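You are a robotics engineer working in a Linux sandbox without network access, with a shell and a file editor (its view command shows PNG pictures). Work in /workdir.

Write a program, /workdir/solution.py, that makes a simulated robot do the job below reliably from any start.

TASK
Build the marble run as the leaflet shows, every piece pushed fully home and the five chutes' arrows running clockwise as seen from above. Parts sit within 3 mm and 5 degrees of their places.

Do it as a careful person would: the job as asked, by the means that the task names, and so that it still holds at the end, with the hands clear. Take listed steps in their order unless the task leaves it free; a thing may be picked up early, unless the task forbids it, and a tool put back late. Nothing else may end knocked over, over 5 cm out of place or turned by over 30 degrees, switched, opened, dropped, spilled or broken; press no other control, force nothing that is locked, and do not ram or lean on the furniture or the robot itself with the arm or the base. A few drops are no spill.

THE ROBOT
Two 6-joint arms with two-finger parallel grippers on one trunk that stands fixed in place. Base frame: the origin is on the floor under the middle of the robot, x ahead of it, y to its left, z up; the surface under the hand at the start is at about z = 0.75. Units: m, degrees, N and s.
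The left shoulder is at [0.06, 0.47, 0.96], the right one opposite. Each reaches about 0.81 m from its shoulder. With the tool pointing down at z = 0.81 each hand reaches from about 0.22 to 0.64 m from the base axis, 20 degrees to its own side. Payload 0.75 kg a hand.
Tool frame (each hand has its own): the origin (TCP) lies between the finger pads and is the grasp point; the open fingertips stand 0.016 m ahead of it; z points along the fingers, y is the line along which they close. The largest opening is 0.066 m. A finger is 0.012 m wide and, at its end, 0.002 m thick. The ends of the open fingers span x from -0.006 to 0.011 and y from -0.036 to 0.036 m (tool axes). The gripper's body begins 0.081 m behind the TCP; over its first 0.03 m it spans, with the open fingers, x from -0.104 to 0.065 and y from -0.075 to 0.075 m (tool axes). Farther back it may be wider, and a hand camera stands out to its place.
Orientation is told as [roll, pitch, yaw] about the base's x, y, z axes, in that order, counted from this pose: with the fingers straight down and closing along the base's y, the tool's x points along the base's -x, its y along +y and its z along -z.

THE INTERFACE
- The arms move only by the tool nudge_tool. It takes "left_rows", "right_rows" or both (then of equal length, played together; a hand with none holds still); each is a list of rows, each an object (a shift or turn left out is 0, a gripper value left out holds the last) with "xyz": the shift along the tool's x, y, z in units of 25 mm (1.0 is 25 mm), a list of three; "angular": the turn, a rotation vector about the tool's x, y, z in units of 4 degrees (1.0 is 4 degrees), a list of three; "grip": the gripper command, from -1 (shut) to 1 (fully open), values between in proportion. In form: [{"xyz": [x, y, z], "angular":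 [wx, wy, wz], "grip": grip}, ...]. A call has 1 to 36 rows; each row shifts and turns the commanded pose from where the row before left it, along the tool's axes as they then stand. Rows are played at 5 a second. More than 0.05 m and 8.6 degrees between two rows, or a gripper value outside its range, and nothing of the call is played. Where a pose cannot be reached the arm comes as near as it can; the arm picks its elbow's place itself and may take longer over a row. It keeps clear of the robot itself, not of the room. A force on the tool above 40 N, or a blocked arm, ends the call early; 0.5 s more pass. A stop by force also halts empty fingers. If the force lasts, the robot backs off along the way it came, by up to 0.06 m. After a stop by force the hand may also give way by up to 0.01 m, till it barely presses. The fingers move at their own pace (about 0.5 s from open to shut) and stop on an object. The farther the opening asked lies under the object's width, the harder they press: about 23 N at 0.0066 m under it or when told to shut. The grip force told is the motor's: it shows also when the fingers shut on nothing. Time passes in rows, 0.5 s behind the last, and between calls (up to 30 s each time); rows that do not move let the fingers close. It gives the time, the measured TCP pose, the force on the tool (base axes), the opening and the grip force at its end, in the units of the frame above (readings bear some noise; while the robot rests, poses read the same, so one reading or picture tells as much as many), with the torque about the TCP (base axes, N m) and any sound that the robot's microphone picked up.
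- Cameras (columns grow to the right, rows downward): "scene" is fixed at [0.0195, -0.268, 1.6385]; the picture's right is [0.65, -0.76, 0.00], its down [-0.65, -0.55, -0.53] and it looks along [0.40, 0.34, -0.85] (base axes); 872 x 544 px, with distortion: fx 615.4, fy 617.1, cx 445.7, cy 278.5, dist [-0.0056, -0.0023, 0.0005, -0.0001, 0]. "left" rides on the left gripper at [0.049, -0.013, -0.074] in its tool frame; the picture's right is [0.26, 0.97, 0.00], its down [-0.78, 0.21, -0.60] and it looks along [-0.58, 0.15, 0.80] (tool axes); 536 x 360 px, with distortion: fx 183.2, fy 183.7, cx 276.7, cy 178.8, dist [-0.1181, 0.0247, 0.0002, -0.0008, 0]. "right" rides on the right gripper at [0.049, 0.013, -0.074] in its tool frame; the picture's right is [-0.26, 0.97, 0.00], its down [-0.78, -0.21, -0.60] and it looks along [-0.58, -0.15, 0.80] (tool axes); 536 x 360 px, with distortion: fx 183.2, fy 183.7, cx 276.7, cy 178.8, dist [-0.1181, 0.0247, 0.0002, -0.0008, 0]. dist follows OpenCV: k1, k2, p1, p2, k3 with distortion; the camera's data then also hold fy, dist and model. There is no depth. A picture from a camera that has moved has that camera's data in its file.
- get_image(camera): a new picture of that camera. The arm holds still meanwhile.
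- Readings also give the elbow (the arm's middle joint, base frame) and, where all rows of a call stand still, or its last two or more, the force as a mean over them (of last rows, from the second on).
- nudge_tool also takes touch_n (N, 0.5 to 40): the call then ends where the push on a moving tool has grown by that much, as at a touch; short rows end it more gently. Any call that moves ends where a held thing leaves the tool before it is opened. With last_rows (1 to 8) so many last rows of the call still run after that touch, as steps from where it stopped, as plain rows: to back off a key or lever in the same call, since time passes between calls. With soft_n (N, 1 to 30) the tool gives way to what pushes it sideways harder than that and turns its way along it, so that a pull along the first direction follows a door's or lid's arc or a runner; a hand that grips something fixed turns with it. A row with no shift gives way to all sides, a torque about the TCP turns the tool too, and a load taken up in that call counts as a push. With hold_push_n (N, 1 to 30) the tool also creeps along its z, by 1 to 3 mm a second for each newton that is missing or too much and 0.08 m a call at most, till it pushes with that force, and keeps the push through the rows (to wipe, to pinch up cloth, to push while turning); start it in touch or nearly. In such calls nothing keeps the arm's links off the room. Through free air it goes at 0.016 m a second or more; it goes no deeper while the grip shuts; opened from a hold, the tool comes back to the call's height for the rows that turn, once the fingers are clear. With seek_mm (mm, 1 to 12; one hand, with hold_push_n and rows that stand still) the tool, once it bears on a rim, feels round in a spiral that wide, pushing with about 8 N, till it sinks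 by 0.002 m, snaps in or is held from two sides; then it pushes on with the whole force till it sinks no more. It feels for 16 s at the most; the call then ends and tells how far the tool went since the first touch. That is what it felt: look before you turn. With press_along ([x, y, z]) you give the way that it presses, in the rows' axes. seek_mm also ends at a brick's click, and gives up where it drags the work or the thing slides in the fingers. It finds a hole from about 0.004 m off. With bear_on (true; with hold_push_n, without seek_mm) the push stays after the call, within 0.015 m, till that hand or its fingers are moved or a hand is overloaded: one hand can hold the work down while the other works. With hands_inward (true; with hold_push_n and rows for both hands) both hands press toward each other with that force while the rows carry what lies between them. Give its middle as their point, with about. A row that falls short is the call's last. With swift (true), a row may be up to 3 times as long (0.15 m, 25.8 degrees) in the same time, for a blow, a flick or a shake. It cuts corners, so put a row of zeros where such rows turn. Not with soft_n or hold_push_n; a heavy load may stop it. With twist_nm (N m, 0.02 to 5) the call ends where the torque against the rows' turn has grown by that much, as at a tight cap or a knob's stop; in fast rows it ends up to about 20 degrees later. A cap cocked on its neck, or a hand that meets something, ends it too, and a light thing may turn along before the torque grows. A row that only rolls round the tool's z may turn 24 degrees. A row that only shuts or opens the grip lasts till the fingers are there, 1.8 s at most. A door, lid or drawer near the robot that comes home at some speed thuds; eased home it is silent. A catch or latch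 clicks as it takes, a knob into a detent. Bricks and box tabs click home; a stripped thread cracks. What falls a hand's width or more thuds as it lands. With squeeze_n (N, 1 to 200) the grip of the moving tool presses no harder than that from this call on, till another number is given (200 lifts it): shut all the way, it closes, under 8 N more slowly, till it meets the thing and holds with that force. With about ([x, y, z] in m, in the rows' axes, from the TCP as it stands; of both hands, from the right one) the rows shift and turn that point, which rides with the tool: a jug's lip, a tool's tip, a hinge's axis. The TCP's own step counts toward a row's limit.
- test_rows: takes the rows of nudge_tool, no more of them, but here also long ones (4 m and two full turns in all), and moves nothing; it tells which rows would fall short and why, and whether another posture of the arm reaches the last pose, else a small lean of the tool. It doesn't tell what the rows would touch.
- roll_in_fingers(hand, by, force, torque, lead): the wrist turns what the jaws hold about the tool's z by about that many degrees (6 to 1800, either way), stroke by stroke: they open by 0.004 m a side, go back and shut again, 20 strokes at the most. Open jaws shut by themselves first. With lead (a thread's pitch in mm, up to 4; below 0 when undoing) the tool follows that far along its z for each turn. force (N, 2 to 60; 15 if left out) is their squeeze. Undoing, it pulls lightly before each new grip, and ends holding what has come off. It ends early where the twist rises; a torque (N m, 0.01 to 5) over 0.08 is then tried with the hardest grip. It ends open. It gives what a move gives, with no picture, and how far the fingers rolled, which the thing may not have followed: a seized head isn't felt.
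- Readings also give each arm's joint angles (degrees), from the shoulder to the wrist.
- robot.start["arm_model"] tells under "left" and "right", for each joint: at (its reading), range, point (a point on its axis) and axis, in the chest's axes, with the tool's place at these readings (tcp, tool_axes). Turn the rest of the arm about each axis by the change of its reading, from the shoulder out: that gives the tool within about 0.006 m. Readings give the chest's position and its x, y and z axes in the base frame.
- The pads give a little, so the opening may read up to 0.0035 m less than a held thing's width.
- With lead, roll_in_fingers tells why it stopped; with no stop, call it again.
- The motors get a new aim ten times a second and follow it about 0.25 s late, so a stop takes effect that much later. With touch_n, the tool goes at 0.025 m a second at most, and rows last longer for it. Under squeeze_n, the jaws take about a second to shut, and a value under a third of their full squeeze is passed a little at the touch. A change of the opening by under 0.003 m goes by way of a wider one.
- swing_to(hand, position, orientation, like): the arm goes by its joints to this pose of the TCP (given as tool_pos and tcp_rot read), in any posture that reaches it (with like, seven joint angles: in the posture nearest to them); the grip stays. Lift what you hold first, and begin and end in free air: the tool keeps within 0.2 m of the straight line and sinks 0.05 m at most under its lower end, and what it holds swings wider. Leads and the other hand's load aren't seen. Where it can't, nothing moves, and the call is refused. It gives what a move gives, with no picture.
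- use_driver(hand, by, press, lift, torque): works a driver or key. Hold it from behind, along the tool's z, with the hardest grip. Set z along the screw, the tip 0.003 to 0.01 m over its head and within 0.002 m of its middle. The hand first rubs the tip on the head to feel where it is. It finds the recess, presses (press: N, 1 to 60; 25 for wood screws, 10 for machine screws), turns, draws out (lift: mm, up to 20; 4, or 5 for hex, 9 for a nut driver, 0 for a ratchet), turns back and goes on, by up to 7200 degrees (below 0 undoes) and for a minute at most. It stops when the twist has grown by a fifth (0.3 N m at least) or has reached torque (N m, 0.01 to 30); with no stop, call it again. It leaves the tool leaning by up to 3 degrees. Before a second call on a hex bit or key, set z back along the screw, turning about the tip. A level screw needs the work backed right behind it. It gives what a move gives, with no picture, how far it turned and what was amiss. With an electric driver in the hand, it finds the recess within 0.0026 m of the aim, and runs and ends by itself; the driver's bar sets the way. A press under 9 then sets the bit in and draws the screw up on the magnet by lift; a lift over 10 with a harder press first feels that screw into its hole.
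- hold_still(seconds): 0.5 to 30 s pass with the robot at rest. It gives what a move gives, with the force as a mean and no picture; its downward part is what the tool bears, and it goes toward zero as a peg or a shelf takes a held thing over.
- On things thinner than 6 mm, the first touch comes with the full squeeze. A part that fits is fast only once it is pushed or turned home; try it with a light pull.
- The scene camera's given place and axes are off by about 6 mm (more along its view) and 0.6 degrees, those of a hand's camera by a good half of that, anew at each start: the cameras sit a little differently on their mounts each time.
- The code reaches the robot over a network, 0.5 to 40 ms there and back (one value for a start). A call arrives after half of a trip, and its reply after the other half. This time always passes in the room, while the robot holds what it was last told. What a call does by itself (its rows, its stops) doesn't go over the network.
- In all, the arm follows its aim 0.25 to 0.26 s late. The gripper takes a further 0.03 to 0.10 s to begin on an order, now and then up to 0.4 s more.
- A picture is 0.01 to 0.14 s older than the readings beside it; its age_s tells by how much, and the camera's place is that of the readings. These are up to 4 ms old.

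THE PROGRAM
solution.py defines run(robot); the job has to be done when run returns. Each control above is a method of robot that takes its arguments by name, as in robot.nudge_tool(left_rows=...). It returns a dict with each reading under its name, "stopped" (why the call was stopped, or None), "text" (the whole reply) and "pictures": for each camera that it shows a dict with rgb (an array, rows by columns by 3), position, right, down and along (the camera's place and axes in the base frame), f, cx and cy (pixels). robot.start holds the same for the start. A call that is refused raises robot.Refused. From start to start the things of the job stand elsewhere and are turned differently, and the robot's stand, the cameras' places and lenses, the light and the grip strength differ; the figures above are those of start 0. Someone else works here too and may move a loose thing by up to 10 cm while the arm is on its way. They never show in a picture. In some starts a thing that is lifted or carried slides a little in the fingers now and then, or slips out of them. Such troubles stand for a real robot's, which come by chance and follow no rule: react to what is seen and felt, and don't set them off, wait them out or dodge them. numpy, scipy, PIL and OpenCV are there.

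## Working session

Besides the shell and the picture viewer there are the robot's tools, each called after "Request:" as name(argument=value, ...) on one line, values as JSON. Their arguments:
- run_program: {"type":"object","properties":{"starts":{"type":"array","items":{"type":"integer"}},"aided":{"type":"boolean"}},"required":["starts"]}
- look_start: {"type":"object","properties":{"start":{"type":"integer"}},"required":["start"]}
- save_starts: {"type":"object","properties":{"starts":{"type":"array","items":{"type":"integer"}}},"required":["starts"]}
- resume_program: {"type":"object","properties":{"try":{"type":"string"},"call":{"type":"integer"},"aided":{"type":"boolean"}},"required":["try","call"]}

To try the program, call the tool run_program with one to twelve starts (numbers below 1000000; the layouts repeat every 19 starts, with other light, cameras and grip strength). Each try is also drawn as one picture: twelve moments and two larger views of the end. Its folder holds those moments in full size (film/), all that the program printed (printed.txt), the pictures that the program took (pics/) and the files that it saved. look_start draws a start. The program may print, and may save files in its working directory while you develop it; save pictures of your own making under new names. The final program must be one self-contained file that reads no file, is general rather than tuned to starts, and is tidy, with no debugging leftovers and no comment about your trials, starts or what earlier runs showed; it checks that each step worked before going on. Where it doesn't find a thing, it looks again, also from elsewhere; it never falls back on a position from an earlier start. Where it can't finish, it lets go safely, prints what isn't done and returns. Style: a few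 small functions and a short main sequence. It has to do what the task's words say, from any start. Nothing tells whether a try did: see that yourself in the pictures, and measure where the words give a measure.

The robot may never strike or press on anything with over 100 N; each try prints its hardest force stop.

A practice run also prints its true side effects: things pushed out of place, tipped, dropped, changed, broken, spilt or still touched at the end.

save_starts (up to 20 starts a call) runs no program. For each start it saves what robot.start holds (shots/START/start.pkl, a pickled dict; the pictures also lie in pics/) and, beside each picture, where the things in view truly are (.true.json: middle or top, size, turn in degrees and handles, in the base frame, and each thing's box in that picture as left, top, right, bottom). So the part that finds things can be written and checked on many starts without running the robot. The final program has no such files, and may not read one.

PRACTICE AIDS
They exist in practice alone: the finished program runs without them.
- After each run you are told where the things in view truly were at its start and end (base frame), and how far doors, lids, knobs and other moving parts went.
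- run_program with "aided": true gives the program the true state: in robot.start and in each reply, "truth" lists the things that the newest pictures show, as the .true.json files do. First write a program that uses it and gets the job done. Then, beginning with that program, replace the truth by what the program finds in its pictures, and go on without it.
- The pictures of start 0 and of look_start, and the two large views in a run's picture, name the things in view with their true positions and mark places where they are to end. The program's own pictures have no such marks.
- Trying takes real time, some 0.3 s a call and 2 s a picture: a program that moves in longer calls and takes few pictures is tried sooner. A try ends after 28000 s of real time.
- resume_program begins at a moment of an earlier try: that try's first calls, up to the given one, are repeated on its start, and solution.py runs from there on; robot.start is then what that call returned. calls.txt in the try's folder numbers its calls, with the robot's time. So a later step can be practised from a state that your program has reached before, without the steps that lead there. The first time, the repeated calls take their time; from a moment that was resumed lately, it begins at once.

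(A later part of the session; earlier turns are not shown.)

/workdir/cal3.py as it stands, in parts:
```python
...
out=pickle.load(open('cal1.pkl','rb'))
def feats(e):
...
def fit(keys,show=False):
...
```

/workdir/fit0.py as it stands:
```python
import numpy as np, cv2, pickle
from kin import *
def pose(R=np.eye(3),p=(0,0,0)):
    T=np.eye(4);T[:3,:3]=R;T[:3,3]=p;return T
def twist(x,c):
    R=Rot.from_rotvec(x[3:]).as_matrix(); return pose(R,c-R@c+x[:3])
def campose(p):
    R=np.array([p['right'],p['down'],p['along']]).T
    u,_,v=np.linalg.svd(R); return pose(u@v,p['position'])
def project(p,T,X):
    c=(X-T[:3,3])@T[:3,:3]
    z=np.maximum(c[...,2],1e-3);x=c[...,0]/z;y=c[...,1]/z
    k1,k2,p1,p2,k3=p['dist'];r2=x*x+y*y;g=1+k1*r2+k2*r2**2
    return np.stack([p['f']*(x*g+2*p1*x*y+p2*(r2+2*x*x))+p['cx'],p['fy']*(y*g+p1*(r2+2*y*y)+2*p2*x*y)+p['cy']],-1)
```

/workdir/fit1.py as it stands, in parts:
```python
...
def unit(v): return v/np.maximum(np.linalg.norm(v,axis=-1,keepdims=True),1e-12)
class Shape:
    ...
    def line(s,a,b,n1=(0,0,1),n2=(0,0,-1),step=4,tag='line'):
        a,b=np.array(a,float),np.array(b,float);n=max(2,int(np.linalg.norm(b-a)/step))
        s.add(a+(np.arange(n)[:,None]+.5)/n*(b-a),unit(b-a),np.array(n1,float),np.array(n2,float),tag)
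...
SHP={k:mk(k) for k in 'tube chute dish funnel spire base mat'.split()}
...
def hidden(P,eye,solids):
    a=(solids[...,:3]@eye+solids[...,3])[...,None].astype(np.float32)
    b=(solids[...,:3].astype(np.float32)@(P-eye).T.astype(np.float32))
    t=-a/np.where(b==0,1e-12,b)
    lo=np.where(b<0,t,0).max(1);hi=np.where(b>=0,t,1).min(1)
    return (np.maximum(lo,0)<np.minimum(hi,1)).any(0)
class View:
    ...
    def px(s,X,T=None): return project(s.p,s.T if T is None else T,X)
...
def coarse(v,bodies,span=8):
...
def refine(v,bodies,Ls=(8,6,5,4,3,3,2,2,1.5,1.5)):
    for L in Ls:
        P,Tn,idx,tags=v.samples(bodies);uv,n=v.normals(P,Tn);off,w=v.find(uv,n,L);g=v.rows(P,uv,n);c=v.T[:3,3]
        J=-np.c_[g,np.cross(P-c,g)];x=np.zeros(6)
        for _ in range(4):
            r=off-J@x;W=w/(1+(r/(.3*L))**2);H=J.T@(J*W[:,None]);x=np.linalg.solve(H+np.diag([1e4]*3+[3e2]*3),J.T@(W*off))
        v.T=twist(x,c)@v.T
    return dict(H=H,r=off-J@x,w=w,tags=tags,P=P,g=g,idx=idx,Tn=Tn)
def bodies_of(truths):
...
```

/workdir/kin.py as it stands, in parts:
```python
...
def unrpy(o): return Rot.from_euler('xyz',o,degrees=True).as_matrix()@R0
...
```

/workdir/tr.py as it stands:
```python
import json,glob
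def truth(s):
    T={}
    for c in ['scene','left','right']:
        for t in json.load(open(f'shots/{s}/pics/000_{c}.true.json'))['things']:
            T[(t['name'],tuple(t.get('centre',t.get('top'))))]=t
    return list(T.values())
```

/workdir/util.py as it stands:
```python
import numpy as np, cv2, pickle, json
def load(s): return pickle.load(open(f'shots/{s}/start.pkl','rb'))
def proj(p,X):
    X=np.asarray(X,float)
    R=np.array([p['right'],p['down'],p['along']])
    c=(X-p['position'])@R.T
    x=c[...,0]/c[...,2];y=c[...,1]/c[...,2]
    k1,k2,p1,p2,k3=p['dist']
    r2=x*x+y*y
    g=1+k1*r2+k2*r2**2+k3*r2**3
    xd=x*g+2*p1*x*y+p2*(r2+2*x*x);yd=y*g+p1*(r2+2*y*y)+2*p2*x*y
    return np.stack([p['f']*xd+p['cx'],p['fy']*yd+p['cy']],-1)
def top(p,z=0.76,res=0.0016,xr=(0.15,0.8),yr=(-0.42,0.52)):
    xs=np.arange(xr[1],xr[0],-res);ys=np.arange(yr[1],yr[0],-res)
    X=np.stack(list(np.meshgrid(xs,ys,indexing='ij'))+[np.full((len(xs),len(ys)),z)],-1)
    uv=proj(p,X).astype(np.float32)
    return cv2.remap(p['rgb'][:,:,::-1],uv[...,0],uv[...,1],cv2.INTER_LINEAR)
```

View /workdir/v/a.png

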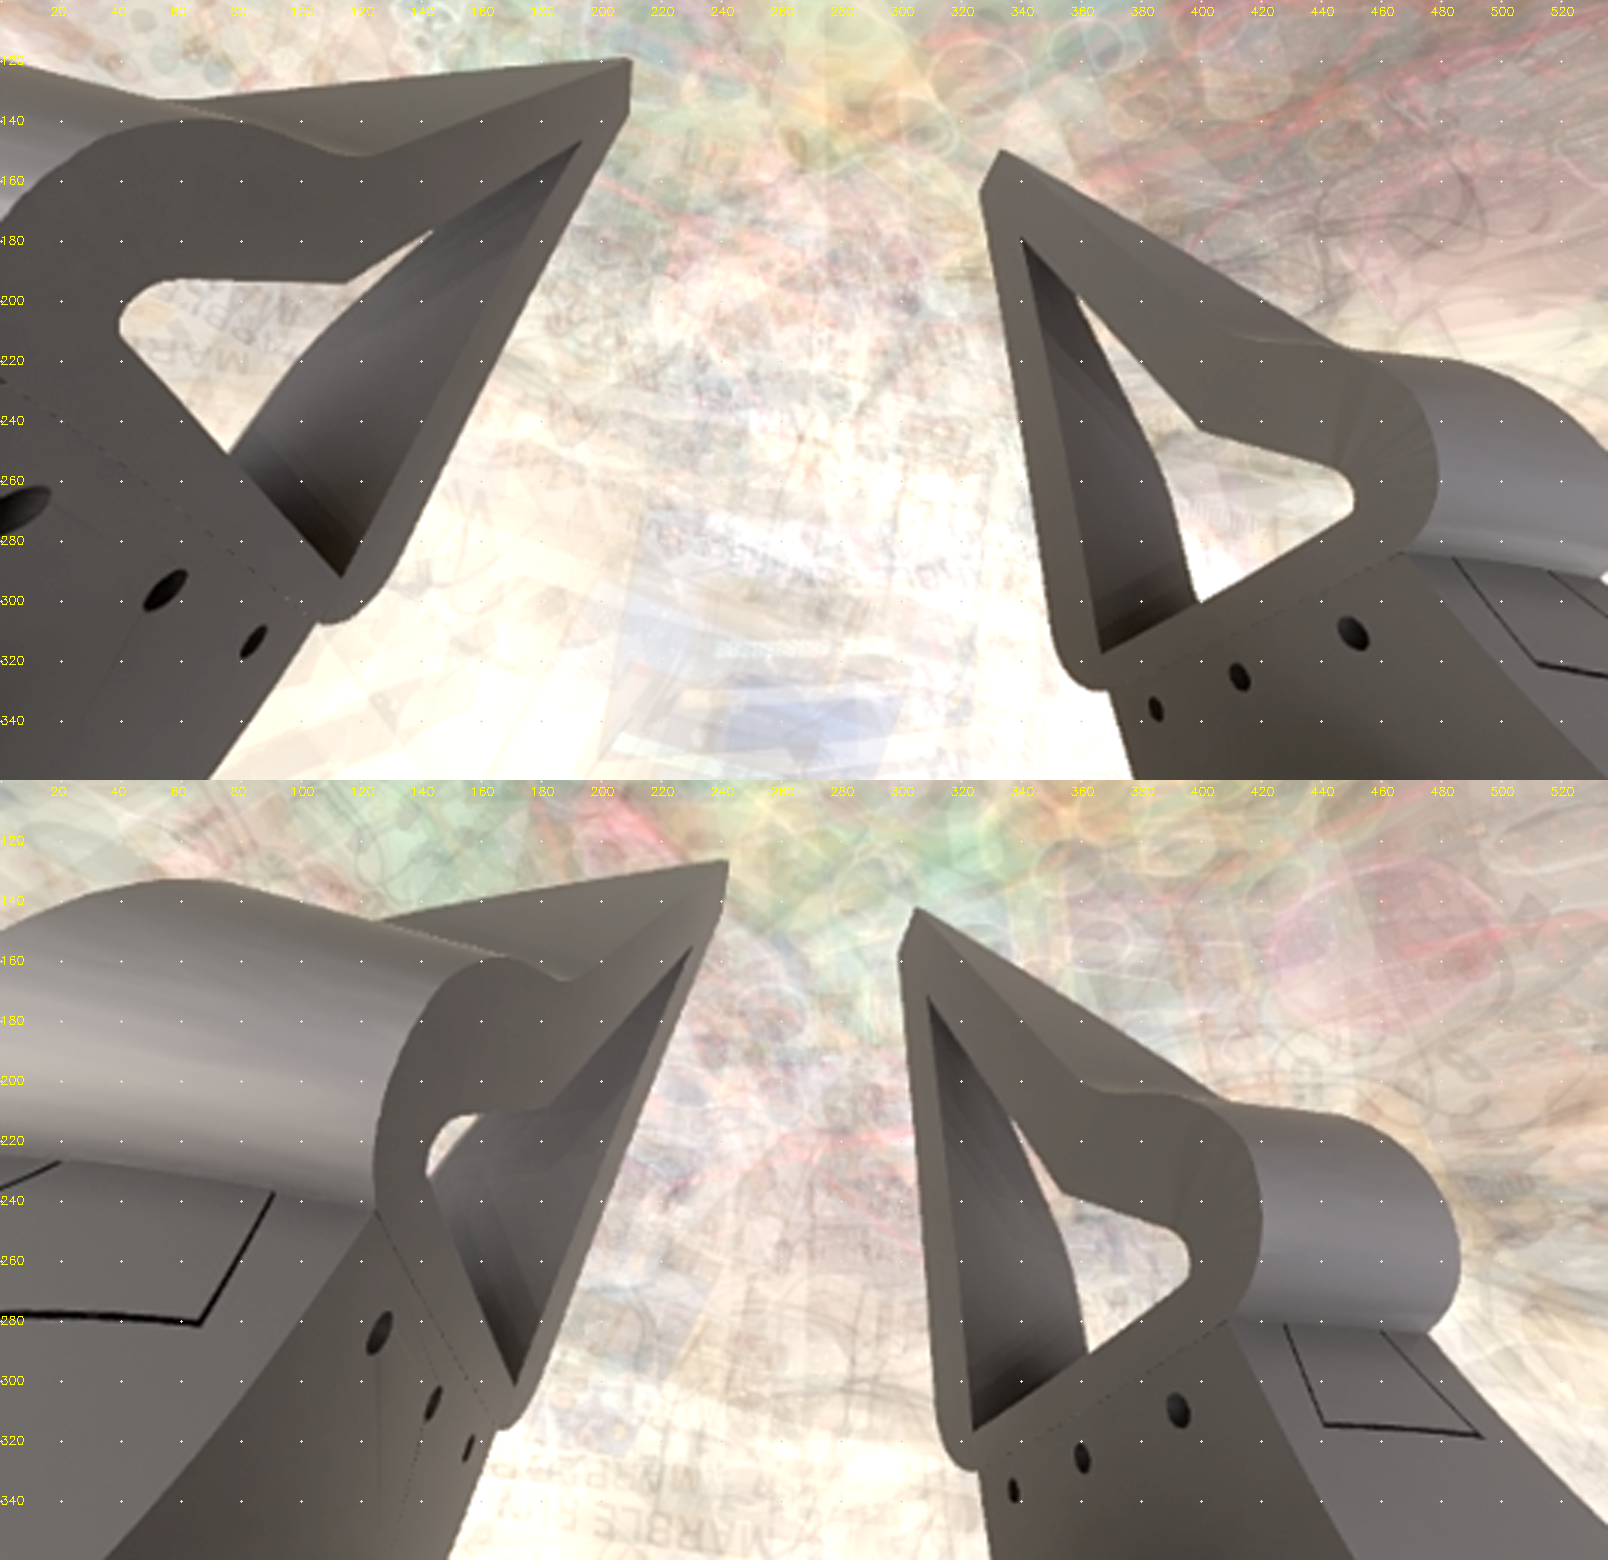

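```bash
cd /workdir && cat > fing2.py <<'E'
from fit1 import *
from scipy.optimize import least_squares
np.set_printoptions(suppress=True,precision=1,linewidth=200)
V=pickle.load(open('fing.pkl','rb'))
N=None
pts=dict(tipn=[(630,59),(1002,150),(727,859),(916,907)],tipf=[(630,112),(980,192),(722,910),(899,957)],wtop=[(583,140),(1021,236),(692,945),(928,995)],
wbot=[(342,578),(1101,655),(516,1386),(974,1431)],h1=[(254,641),(1156,709),(469,1448),(1014,1490)],h2=[(165,591),(1240,677),(434,1403),(1082,1458)],h3=[N,(1353,633),(379,1333),(1179,1410)],
junc=[N,(1400,553),(376,1212),(1228,1321)],junc2=[N,(1600,578),N,(1428,1332)],kn=[(360,155),(1255,340),(570,980),(1095,1090)],r1=[N,(1452,557),(274,1192),(1285,1324)],r2=[N,(1537,663),(200,1325),(1324,1424)],
kink=[(345,283),(1200,430),(552,1105),(1062,1192)],inb=[(318,622),(1108,690),(495,1430),(977,1470)],bump=[(200,118),(1439,470),(374,1170),(1263,1215)])
for k,U in pts.items():
    def res(x):
        r=[]
        for i,u in enumerate(U):
            if u is None: continue
            v=V[i//2];sg=(-1,1)[i%2];X=np.array([x[0],sg*(x[1]+v['w']*500),x[2]])*1e-3
            r+=list(project(v['pic'],v['M'],X)-[(u[0]-1)/3,(u[1]-780*(i//2)+299)/3])
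        return r
    o=least_squares(res,[0,0,0.]);print(k,o.x,np.abs(o.fun).max().round(1))
E
python3 fing2.py
```

```text
tipn [10.  -0.5 11.1] 1.3
tipf [ 1.  -1.  10.1] 1.8
wtop [ 3.9  0.9 -6.3] 2.0
wbot [-14.    5.5 -58.2] 3.2
h1 [ -9.1   6.1 -64.3] 3.5
h2 [  2.1   6.3 -64.3] 3.6
h3 [ 13.9   6.6 -64.5] 1.9
junc [ 20.4   6.7 -61.5] 2.3
junc2 [ 19.8  27.  -61.1] 0.2
kn [ 22.    3.5 -43.6] 5.6
r1 [ 20.6  11.3 -61.6] 1.9
r2 [ 20.6   9.7 -67.2] 2.0
kink [ 12.2   4.5 -46.5] 2.9
inb [-16.    6.3 -61.3] 3.5
bump [ 23.6   7.1 -54.9] 35.0
```

```bash
cd /workdir && cat >> fing2.py <<'E'
print('joint')
names=[k for k in pts if k not in ('bump','kn','junc2')]
def res(x):
    r=[];M=twist(np.r_[x[:3]*1e-3,np.radians(x[3:6])],V[0]['M'][:3,3])@V[0]['M']
    for j,k in enumerate(names):
        X0=x[6+3*j:9+3*j]
        for i,u in enumerate(pts[k]):
            if u is None: continue
            v=V[i//2];sg=(-1,1)[i%2];X=np.array([X0[0],sg*(X0[1]+v['w']*500),X0[2]])*1e-3
            r+=list(project(v['pic'],M,X)-[(u[0]-1)/3,(u[1]-780*(i//2)+299)/3])
    return np.r_[r,x[:6]*.05]
o=least_squares(res,np.zeros(6+3*len(names)));print(o.x[:6],np.abs(o.fun).max(),o.fun.std())
for j,k in enumerate(names): print(k,o.x[6+3*j:9+3*j])
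E
python3 fing2.py | sed -n '/joint/,$p'
```

```text
joint
[-0.  -0.6  0.   0.   0.   0.2] 1.2626941435380559 0.2938677808228943
tipn [ 8.2  0.8 15.4]
tipf [-1.3  0.2 14.4]
wtop [ 1.8  2.2 -2.9]
wbot [-17.    7.2 -57.5]
h1 [-11.7   7.8 -63.9]
h2 [  0.2   7.9 -63.9]
h3 [ 12.    8.2 -63.9]
junc [ 18.8   8.2 -60.8]
r1 [ 19.   13.2 -60.8]
r2 [ 19.1  11.5 -66.8]
kink [ 10.6   6.  -45.2]
inb [-19.1   8.  -60.7]
```

```bash
cd /workdir && cat > fr.py <<'E'
from fit1 import *
np.set_printoptions(suppress=True,precision=2,linewidth=200)
im=np.full((900,1500,3),255,np.uint8);cols=[(255,0,0),(0,0,255),(0,160,0),(0,0,0),(255,0,255),(0,160,255),(160,160,0),(128,128,128)];ci=0
for s in (16,15,17,10):
  for h in ('left','right'):
    L=[e for e in pickle.load(open(f'runs/005_start{s}/log.pkl','rb'))['log'] if e['h']==h]
    Q=np.array([ik(h,np.array(e['r'][h+'_tool_pos']),unrpy(e['r'][h+'_tcp_rot'])) for e in L]);C=np.array([ik(h,e['p'],e['R']) for e in L])
    TA=[]
    for q in Q:
        p,R,ax,pt=fk(h,q)
        ms=[((pt[1]+pt[2])/2,.8,1),((pt[2]+pt[3])/2,.75,2),(pt[3]+.085*R[:,2]-0.01*R[:,0],.65,5)]
        TA.append([sum(m*np.cross(x-pt[j],[0,0,-9.8])@ax[j] for x,m,k in ms if k>=j) for j in range(6)])
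    TA=np.array(TA)[1:];E=np.degrees(C-Q)[1:];D=np.degrees(np.diff(C,axis=0));o=''
    for j in range(6):
        A=np.c_[np.sign(D[:,j]),TA[:,j]];x=np.linalg.lstsq(A,E[:,j],rcond=1e-3)[0];o+=f' {x} {np.std(E[:,j]-A@x):.2f} |'
        for d,e in zip(D[:,j],E[:,j]): cv2.circle(im,(int(j%3*500+250+np.clip(d*4,-240,240)),int(j//3*450+225-e*100)),3,cols[ci],-1)
        cv2.line(im,(j%3*500,j//3*450+225),(j%3*500+490,j//3*450+225),(0,0,0));cv2.line(im,(j%3*500+250,j//3*450+125),(j%3*500+250,j//3*450+325),(0,0,0))
    print(s,h,o);ci+=1
cv2.imwrite('v/a.png',cv2.resize(im,None,fx=.7,fy=.7,interpolation=cv2.INTER_AREA))
E
python3 fr.py
```

```text
16 left  [0.09 0.  ] 0.18 | [ 0.75 -0.17] 0.11 | [ 0.43 -0.16] 0.16 | [ 0.15 -1.12] 0.17 | [ 0.29 -0.17] 0.21 | [ 0.27 -5.47] 0.21 |
16 right  [0.08 0.  ] 0.12 | [ 0.75 -0.17] 0.22 | [ 0.49 -0.15] 0.18 | [ 0.2  -0.44] 0.27 | [ 0.21 -0.7 ] 0.20 | [  0.21 -15.94] 0.28 |
15 left  [0.06 0.  ] 0.11 | [ 0.68 -0.15] 0.21 | [ 0.51 -0.18] 0.17 | [ 0.21 -0.39] 0.18 | [0.27 0.16] 0.21 | [0.21 4.9 ] 0.22 |
15 right  [0.05 0.  ] 0.11 | [ 0.77 -0.16] 0.25 | [ 0.45 -0.17] 0.23 | [ 0.24 -0.69] 0.16 | [ 0.31 -0.06] 0.21 | [ 0.24 -5.06] 0.23 |
17 left  [0.02 0.  ] 0.19 | [ 0.71 -0.16] 0.18 | [ 0.51 -0.17] 0.23 | [ 0.21 -0.77] 0.20 | [ 0.18 -0.3 ] 0.20 | [0.24 0.12] 0.25 |
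17 right  [0.11 0.  ] 0.10 | [ 0.8  -0.17] 0.15 | [ 0.44 -0.15] 0.18 | [ 0.18 -0.42] 0.16 | [ 0.24 -0.21] 0.20 | [  0.25 -14.1 ] 0.16 |
10 left  [0.1 0. ] 0.11 | [ 0.74 -0.17] 0.14 | [ 0.4  -0.16] 0.17 | [ 0.11 -1.42] 0.21 | [ 0.22 -0.44] 0.20 | [  0.24 -10.07] 0.26 |
10 right  [0.03 0.  ] 0.12 | [ 0.75 -0.18] 0.23 | [ 0.47 -0.13] 0.13 | [ 0.23 -0.97] 0.19 | [ 0.2  -0.62] 0.18 | [ 0.32 -3.26] 0.21 |
```

View /workdir/v/a.png

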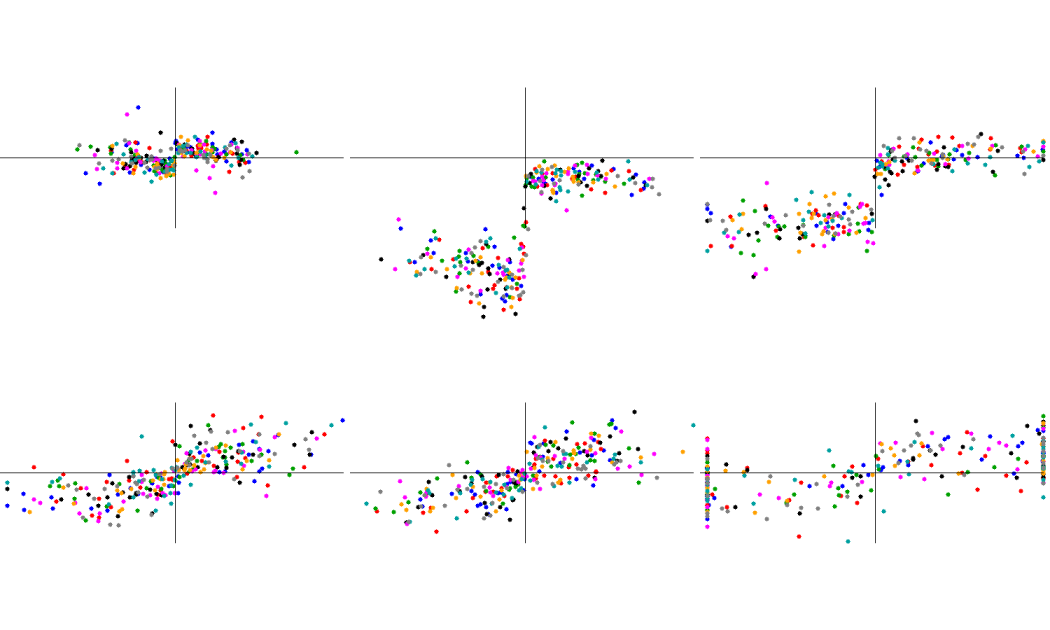

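```bash
cd /workdir && cat > fr2.py <<'E'
from fit1 import *
np.set_printoptions(suppress=True,precision=3,linewidth=200)
def rows(s,h):
    L=[e for e in pickle.load(open(f'runs/005_start{s}/log.pkl','rb'))['log'] if e['h']==h];O=[]
    for e in L:
        r=e['r'];q=ik(h,np.array(r[h+'_tool_pos']),unrpy(r[h+'_tcp_rot']));c=ik(h,e['p'],e['R']);p,R,ax,pt=fk(h,q)
        J=np.c_[np.cross(ax,p-pt),ax];tau=J@np.r_[r[h+'_wrist_force'],r[h+'_torque']]
        g=np.array([0,0,-9.8])
        links=[(pt[2]-pt[1],1),(pt[3]-pt[2],2),(.1*R[:,2],5),(.1*R[:,0],5),(.1*R[:,1],5)]
        G=np.array([[np.cross(v,g)@ax[j]*(j<=k) for v,k in links] for j in range(6)])
        O.append(np.c_[c-q,G,tau])
    return np.array(O)
D={(s,h):rows(s,h) for s in (16,15,17,10) for h in ('left','right')}
A=np.vstack(list(D.values()))
for j in range(6):
    x=np.linalg.lstsq(A[:,j,:-1],A[:,j,-1],rcond=1e-6)[0];print(j,x,np.std(A[:,j,-1]-A[:,j,:-1]@x).round(3),np.std(A[:,j,-1]).round(3),np.array([np.linalg.lstsq(B[:,j,:-1],B[:,j,-1],rcond=1e-6)[0][0] for B in D.values()]).round(1))
E
python3 fr2.py
```

```text
0 [-12.838   0.      0.      0.      0.      0.   ] 0.351 0.353 [  6.2 -44.2  -4.3 -51.1  -9.7   0.8 -10.2 -23.5]
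1 [-4.236  0.224  0.003 -0.695 -0.144 -0.051] 0.504 0.543 [  1.4   2.7 -12.2  -3.5  -9.3  -5.1 -14.2   0.6]
2 [-181.168   -0.      -0.476   -0.12     0.093   -0.042] 0.748 1.744 [-179.6 -193.5 -168.9 -188.  -166.3 -193.6 -173.5 -199. ]
3 [-7.052 -0.     0.    -0.084  0.008 -0.006] 0.121 0.125 [ -7.  -10.9   0.2 -13.5  -8.7  -7.8  -1.9  -6.5]
4 [64.893  0.    -0.    -0.004 -0.307  0.093] 1.103 1.182 [18.1 94.8 94.7 83.6 55.9 82.7 26.6 82.1]
5 [ 0.73   0.     0.    -0.     0.03  -0.002] 0.033 0.033 [ 0.5  0.5  1.7  2.6  0.8 -0.2  1.3 -0.3]
```

```bash
cd /workdir && python3 -c "
import cal3
from cal3 import *
b=['mountp','mountr','off','basep','baser']
fit(b)
def mount(h):
    sg=1 if h=='left' else -1
    z=unit(np.array([-.5767,sg*.1528,.8025]));x=unit(np.array([sg*.256,.9667,0]));y=np.cross(z,x);x=np.cross(y,z)
    return pose(np.c_[x,y,z],[.049,-sg*.013,-.074])
for mode in (0,1):
    dd=[]
    for e in out.values():
        h=e['h'];r=e['r'];T=pose(unrpy(r[h+'_tcp_rot']),r[h+'_tool_pos'])
        q=np.radians(np.delete(r[h+'_joint angles'],2))*([-1,1,1,-1,1,-1] if h=='left' else 1);p,R,_,_=fk(h,q);dd.append(R.T@(p-T[:3,3])*1e3)
        if mode: T=pose(R,p)
        e['T0']=T@mount(h)
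    print(np.mean(dd,0),np.std(dd,0))
    cal3.data={(s,h):[feats(e) for (a,i),e in out.items() if a==s and e['h']==h and e['inl']>.72 and len(e['f']['r'])>700] for s in (16,15,17,10) for h in ('left','right')}
    fit(b,mode==0);fit(b+['grav']);fit(b+['grav','lash']);fit(b+['grav','gsign'])
"
```

```text
['mountp', 'mountr', 'off', 'basep', 'baser'] mm [0.4  0.4  0.36] deg [0.09 0.11 0.05] rms [0.46 0.45 0.41 0.09 0.11 0.06]
[ 0.06  0.03 -0.05] [0.26 0.28 0.28]
(16, 'left')  mountp [-3.28  3.55  0.53] mountr [-0.14 -0.5  -0.88] off [ 1.   -0.02 -0.03 -3.03 -2.14  1.41] basep [-7.37  2.34 -0.68] baser [-0.05 -0.05]
(16, 'right')  mountp [-3.16 -1.12  1.33] mountr [-0.2  -0.47  0.45] off [-0.71  0.44 -0.11  2.39 -2.2   0.21] basep [-7.6  -2.82 -1.46] baser [ 0.37 -0.45]
(15, 'left')  mountp [-7.93  1.39  6.66] mountr [-0.13  0.13  1.29] off [ 0.68  0.11 -0.32 -2.17  0.78  0.68] basep [ 0.86  1.16 -2.88] baser [-0.29 -0.1 ]
(15, 'right')  mountp [-2.2  -1.73  4.39] mountr [ 0.1  -0.18  0.16] off [ 0.93 -0.17 -0.32 -2.87 -0.25 -0.83] basep [-1.67  2.34 -1.37] baser [-0.1   0.29]
(17, 'left')  mountp [ 0.37  0.5  -3.58] mountr [-0.07  0.34 -0.14] off [ 1.81  0.71  0.1  -5.01 -0.29  0.37] basep [-1.07  2.49 -0.78] baser [-0.51 -0.74]
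(17, 'right')  mountp [-2.65 -1.57  1.6 ] mountr [-0.33 -0.18 -0.1 ] off [ 0.9  -0.17  0.02 -2.98  0.6  -0.84] basep [ 2.27  3.4  -1.16] baser [-0.41  0.  ]
(10, 'left')  mountp [ 0.62 -1.64  3.9 ] mountr [-0.3   0.07  1.11] off [-0.57  0.24  0.37  1.84  0.4  -0.16] basep [ 3.15 -2.1  -0.18] baser [ 0.09 -0.53]
(10, 'right')  mountp [-1.04  0.39 -1.98] mountr [ 0.05 -0.24  0.55] off [-0.8   0.28 -0.4   2.09 -1.45  1.12] basep [-7.21 -1.38 -0.87] baser [ 0.46 -0.07]
['mountp', 'mountr', 'off', 'basep', 'baser'] mm [0.43 0.42 0.35] deg [0.08 0.12 0.05] rms [0.46 0.43 0.41 0.1  0.12 0.06]
['mountp', 'mountr', 'off', 'basep', 'baser', 'grav'] mm [0.42 0.43 0.35] deg [0.09 0.1  0.05] rms [0.46 0.43 0.41 0.1  0.12 0.06]
['mountp', 'mountr', 'off', 'basep', 'baser', 'grav', 'lash'] mm [0.41 0.42 0.36] deg [0.09 0.1  0.05] rms [0.46 0.45 0.4  0.1  0.12 0.06]
['mountp', 'mountr', 'off', 'basep', 'baser', 'grav', 'gsign'] mm [0.43 0.43 0.34] deg [0.09 0.1  0.05] rms [0.47 0.44 0.41 0.1  0.12 0.06]
[ 0.06  0.03 -0.05] [0.26 0.28 0.28]
['mountp', 'mountr', 'off', 'basep', 'baser'] mm [0.42 0.47 0.45] deg [0.09 0.11 0.07] rms [0.48 0.47 0.49 0.1  0.12 0.07]
['mountp', 'mountr', 'off', 'basep', 'baser', 'grav'] mm [0.42 0.45 0.46] deg [0.1  0.11 0.07] rms [0.48 0.48 0.49 0.1  0.11 0.06]
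['mountp', 'mountr', 'off', 'basep', 'baser', 'grav', 'lash'] mm [0.43 0.49 0.42] deg [0.09 0.1  0.07] rms [0.48 0.5  0.47 0.1  0.12 0.06]
['mountp', 'mountr', 'off', 'basep', 'baser', 'grav', 'gsign'] mm [0.42 0.44 0.46] deg [0.1  0.1  0.07] rms [0.49 0.48 0.49 0.1  0.11 0.07]
```

```bash
cd /workdir && cat > col.py <<'E'
from fit1 import *
from tr import truth
from util import load
import os
np.set_printoptions(suppress=True,precision=2,linewidth=200)
S={};poses={}
def sample(v,B,names,tag):
    eye=v.T[:3,3];hsv=cv2.cvtColor(cv2.GaussianBlur(v.p['rgb'],(0,0),.8).astype(np.float32)/255,cv2.COLOR_RGB2HSV)
    g=(hsv[...,0]>125)&(hsv[...,0]<165)&(hsv[...,1]>.2)&(hsv[...,2]>.15);ref=np.median(hsv[g],0);S.setdefault('matmed',[]).append(ref[None])
    for i,((sh,T),nm) in enumerate(zip(B,names)):
        rng=np.random.default_rng(0)
        if nm=='base': P=np.c_[rng.uniform(-50,70,200),rng.uniform(-70,70,200),np.full(200,16)]
        elif nm=='mat': P=np.c_[rng.uniform(-135,135,400),rng.uniform(-330,330,400),np.full(400,6.2)]
        elif nm=='desk': P=np.c_[rng.uniform(-205,-155,200),rng.uniform(-400,400,200),np.full(200,0)]
        else: P=np.c_[rng.uniform(-8,8,60)+(rng.choice([-50,50],60) if 'chute' in nm else -41 if 'dish' in nm else 0),rng.uniform(-8,8,60),rng.uniform(12,38 if nm!='spire' else 20,60)]
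        P=P*1e-3@T[:3,:3].T+T[:3,3];uv=v.px(P);k=(uv>3).all(1)&(uv<[532,356]).all(1)&((P-eye)@v.T[:3,2]>.02)
        k&=~hidden(P,eye,np.vstack([b[0].solids@np.linalg.inv(b[1])-[0,0,0,.004*(names[j] not in('mat','desk'))] for j,b in enumerate(B) if j!=i]))
        u=uv[k].round().astype(int);u=u[~v.mask[u[:,1],u[:,0]]]
        S.setdefault(nm,[]).append(hsv[u[:,1],u[:,0]]/[1,1,ref[2]])
out=pickle.load(open('cal1.pkl','rb'))
def fmask(h):
    m=np.zeros((360,536),np.uint8);cv2.fillPoly(m,[np.array([(0,100),(245,110),(300,130),(536,150),(536,360),(0,360)])],1)
    return (m if h=='left' else m[:,::-1])>0
for s,yc in ((16,.03),(15,-.07),(17,-.02)):
    L=pickle.load(open(f'runs/005_start{s}/log.pkl','rb'))['log']
    TT=list({tuple(t['centre']):t for e in L for t in e['truth'] if bodies_of([t])}.values())
    B=bodies_of(TT)+[(SHP['base'],pose(p=[.52,yc,.756]))]+[(SHP['mat'],pose(p=[.475,yc,.75]))]*2
    for i,e in list(enumerate(L))[::4]:
        v=View(e['pic'],fmask(e['h']));v.T=out[s,i]['T'];sample(v,B,[t['name'] for t in TT]+['base','mat','desk'],s)
for s in sorted(map(int,os.listdir('shots'))):
    TT=[t for t in truth(s) if bodies_of([t])];B=bodies_of(TT)
    for h in ('left','right'):
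        v=View(load(s)['pictures'][h],fmask(h));coarse(v,B);f=refine(v,B)
        if ((abs(f['r'])<.7)&(f['w']>0)).mean()>.6: sample(v,B,[t['name'] for t in TT],s)
for k,v in S.items():
    v=np.vstack(v);v[:,0]=(v[:,0]+15)%360-15;print(k.ljust(14),len(v),*[np.percentile(v[:,j],[2,10,50,90,98]) for j in range(3)])
E
python3 col.py
```

```text
matmed         134 [131.25 132.79 143.6  152.25 157.46] [0.3  0.31 0.34 0.37 0.38] [0.35 0.42 0.49 0.59 0.66]
finish dish    3720 [171.43 176.92 181.82 187.2  193.64] [0.39 0.55 0.75 0.93 0.97] [0.27 0.39 0.64 1.03 1.23]
blue chute     500 [212.96 215.35 217.86 221.64 225.01] [0.47 0.62 0.74 0.89 0.93] [0.31 0.48 1.1  1.58 1.79]
yellow chute   2121 [34.88 38.96 43.9  50.57 92.09] [0.33 0.6  0.82 0.95 0.99] [0.28 0.49 1.06 1.73 1.98]
purple chute   882 [180.   268.58 276.26 288.74 293.01] [0.31 0.42 0.5  0.68 0.78] [0.1  0.25 0.75 1.33 1.57]
orange chute   1374 [ -4.5   15.68  23.15  27.69 104.01] [0.24 0.4  0.82 0.93 0.98] [0.23 0.42 1.11 1.53 1.74]
column tube    14830 [-10.     0.    31.58 240.   334.29] [0.01 0.02 0.08 0.21 0.37] [0.16 0.29 0.87 1.54 1.89]
marble funnel  1034 [-13.14 132.   334.88 340.68 343.51] [0.11 0.25 0.59 0.75 0.85] [0.09 0.31 0.7  1.32 1.57]
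spire          731 [  0.   120.   213.33 246.67 300.  ] [0.02 0.03 0.11 0.2  0.22] [0.23 0.29 0.36 0.54 0.76]
base           3668 [26.96 28.38 30.33 32.08 33.16] [0.4  0.43 0.5  0.56 0.62] [0.7  1.1  1.65 1.88 2.06]
mat            3028 [122.27 130.77 142.5  152.   156.28] [0.27 0.3  0.34 0.37 0.4 ] [0.6  0.76 1.02 1.22 1.4 ]
desk           1309 [-5.38  3.99 15.43 20.   23.06] [0.15 0.18 0.26 0.36 0.78] [0.48 0.66 0.78 0.89 1.16]
red chute      2470 [ 0.    1.15  2.96  9.27 90.  ] [0.26 0.6  0.76 0.89 0.95] [0.17 0.36 0.72 1.15 1.31]
```

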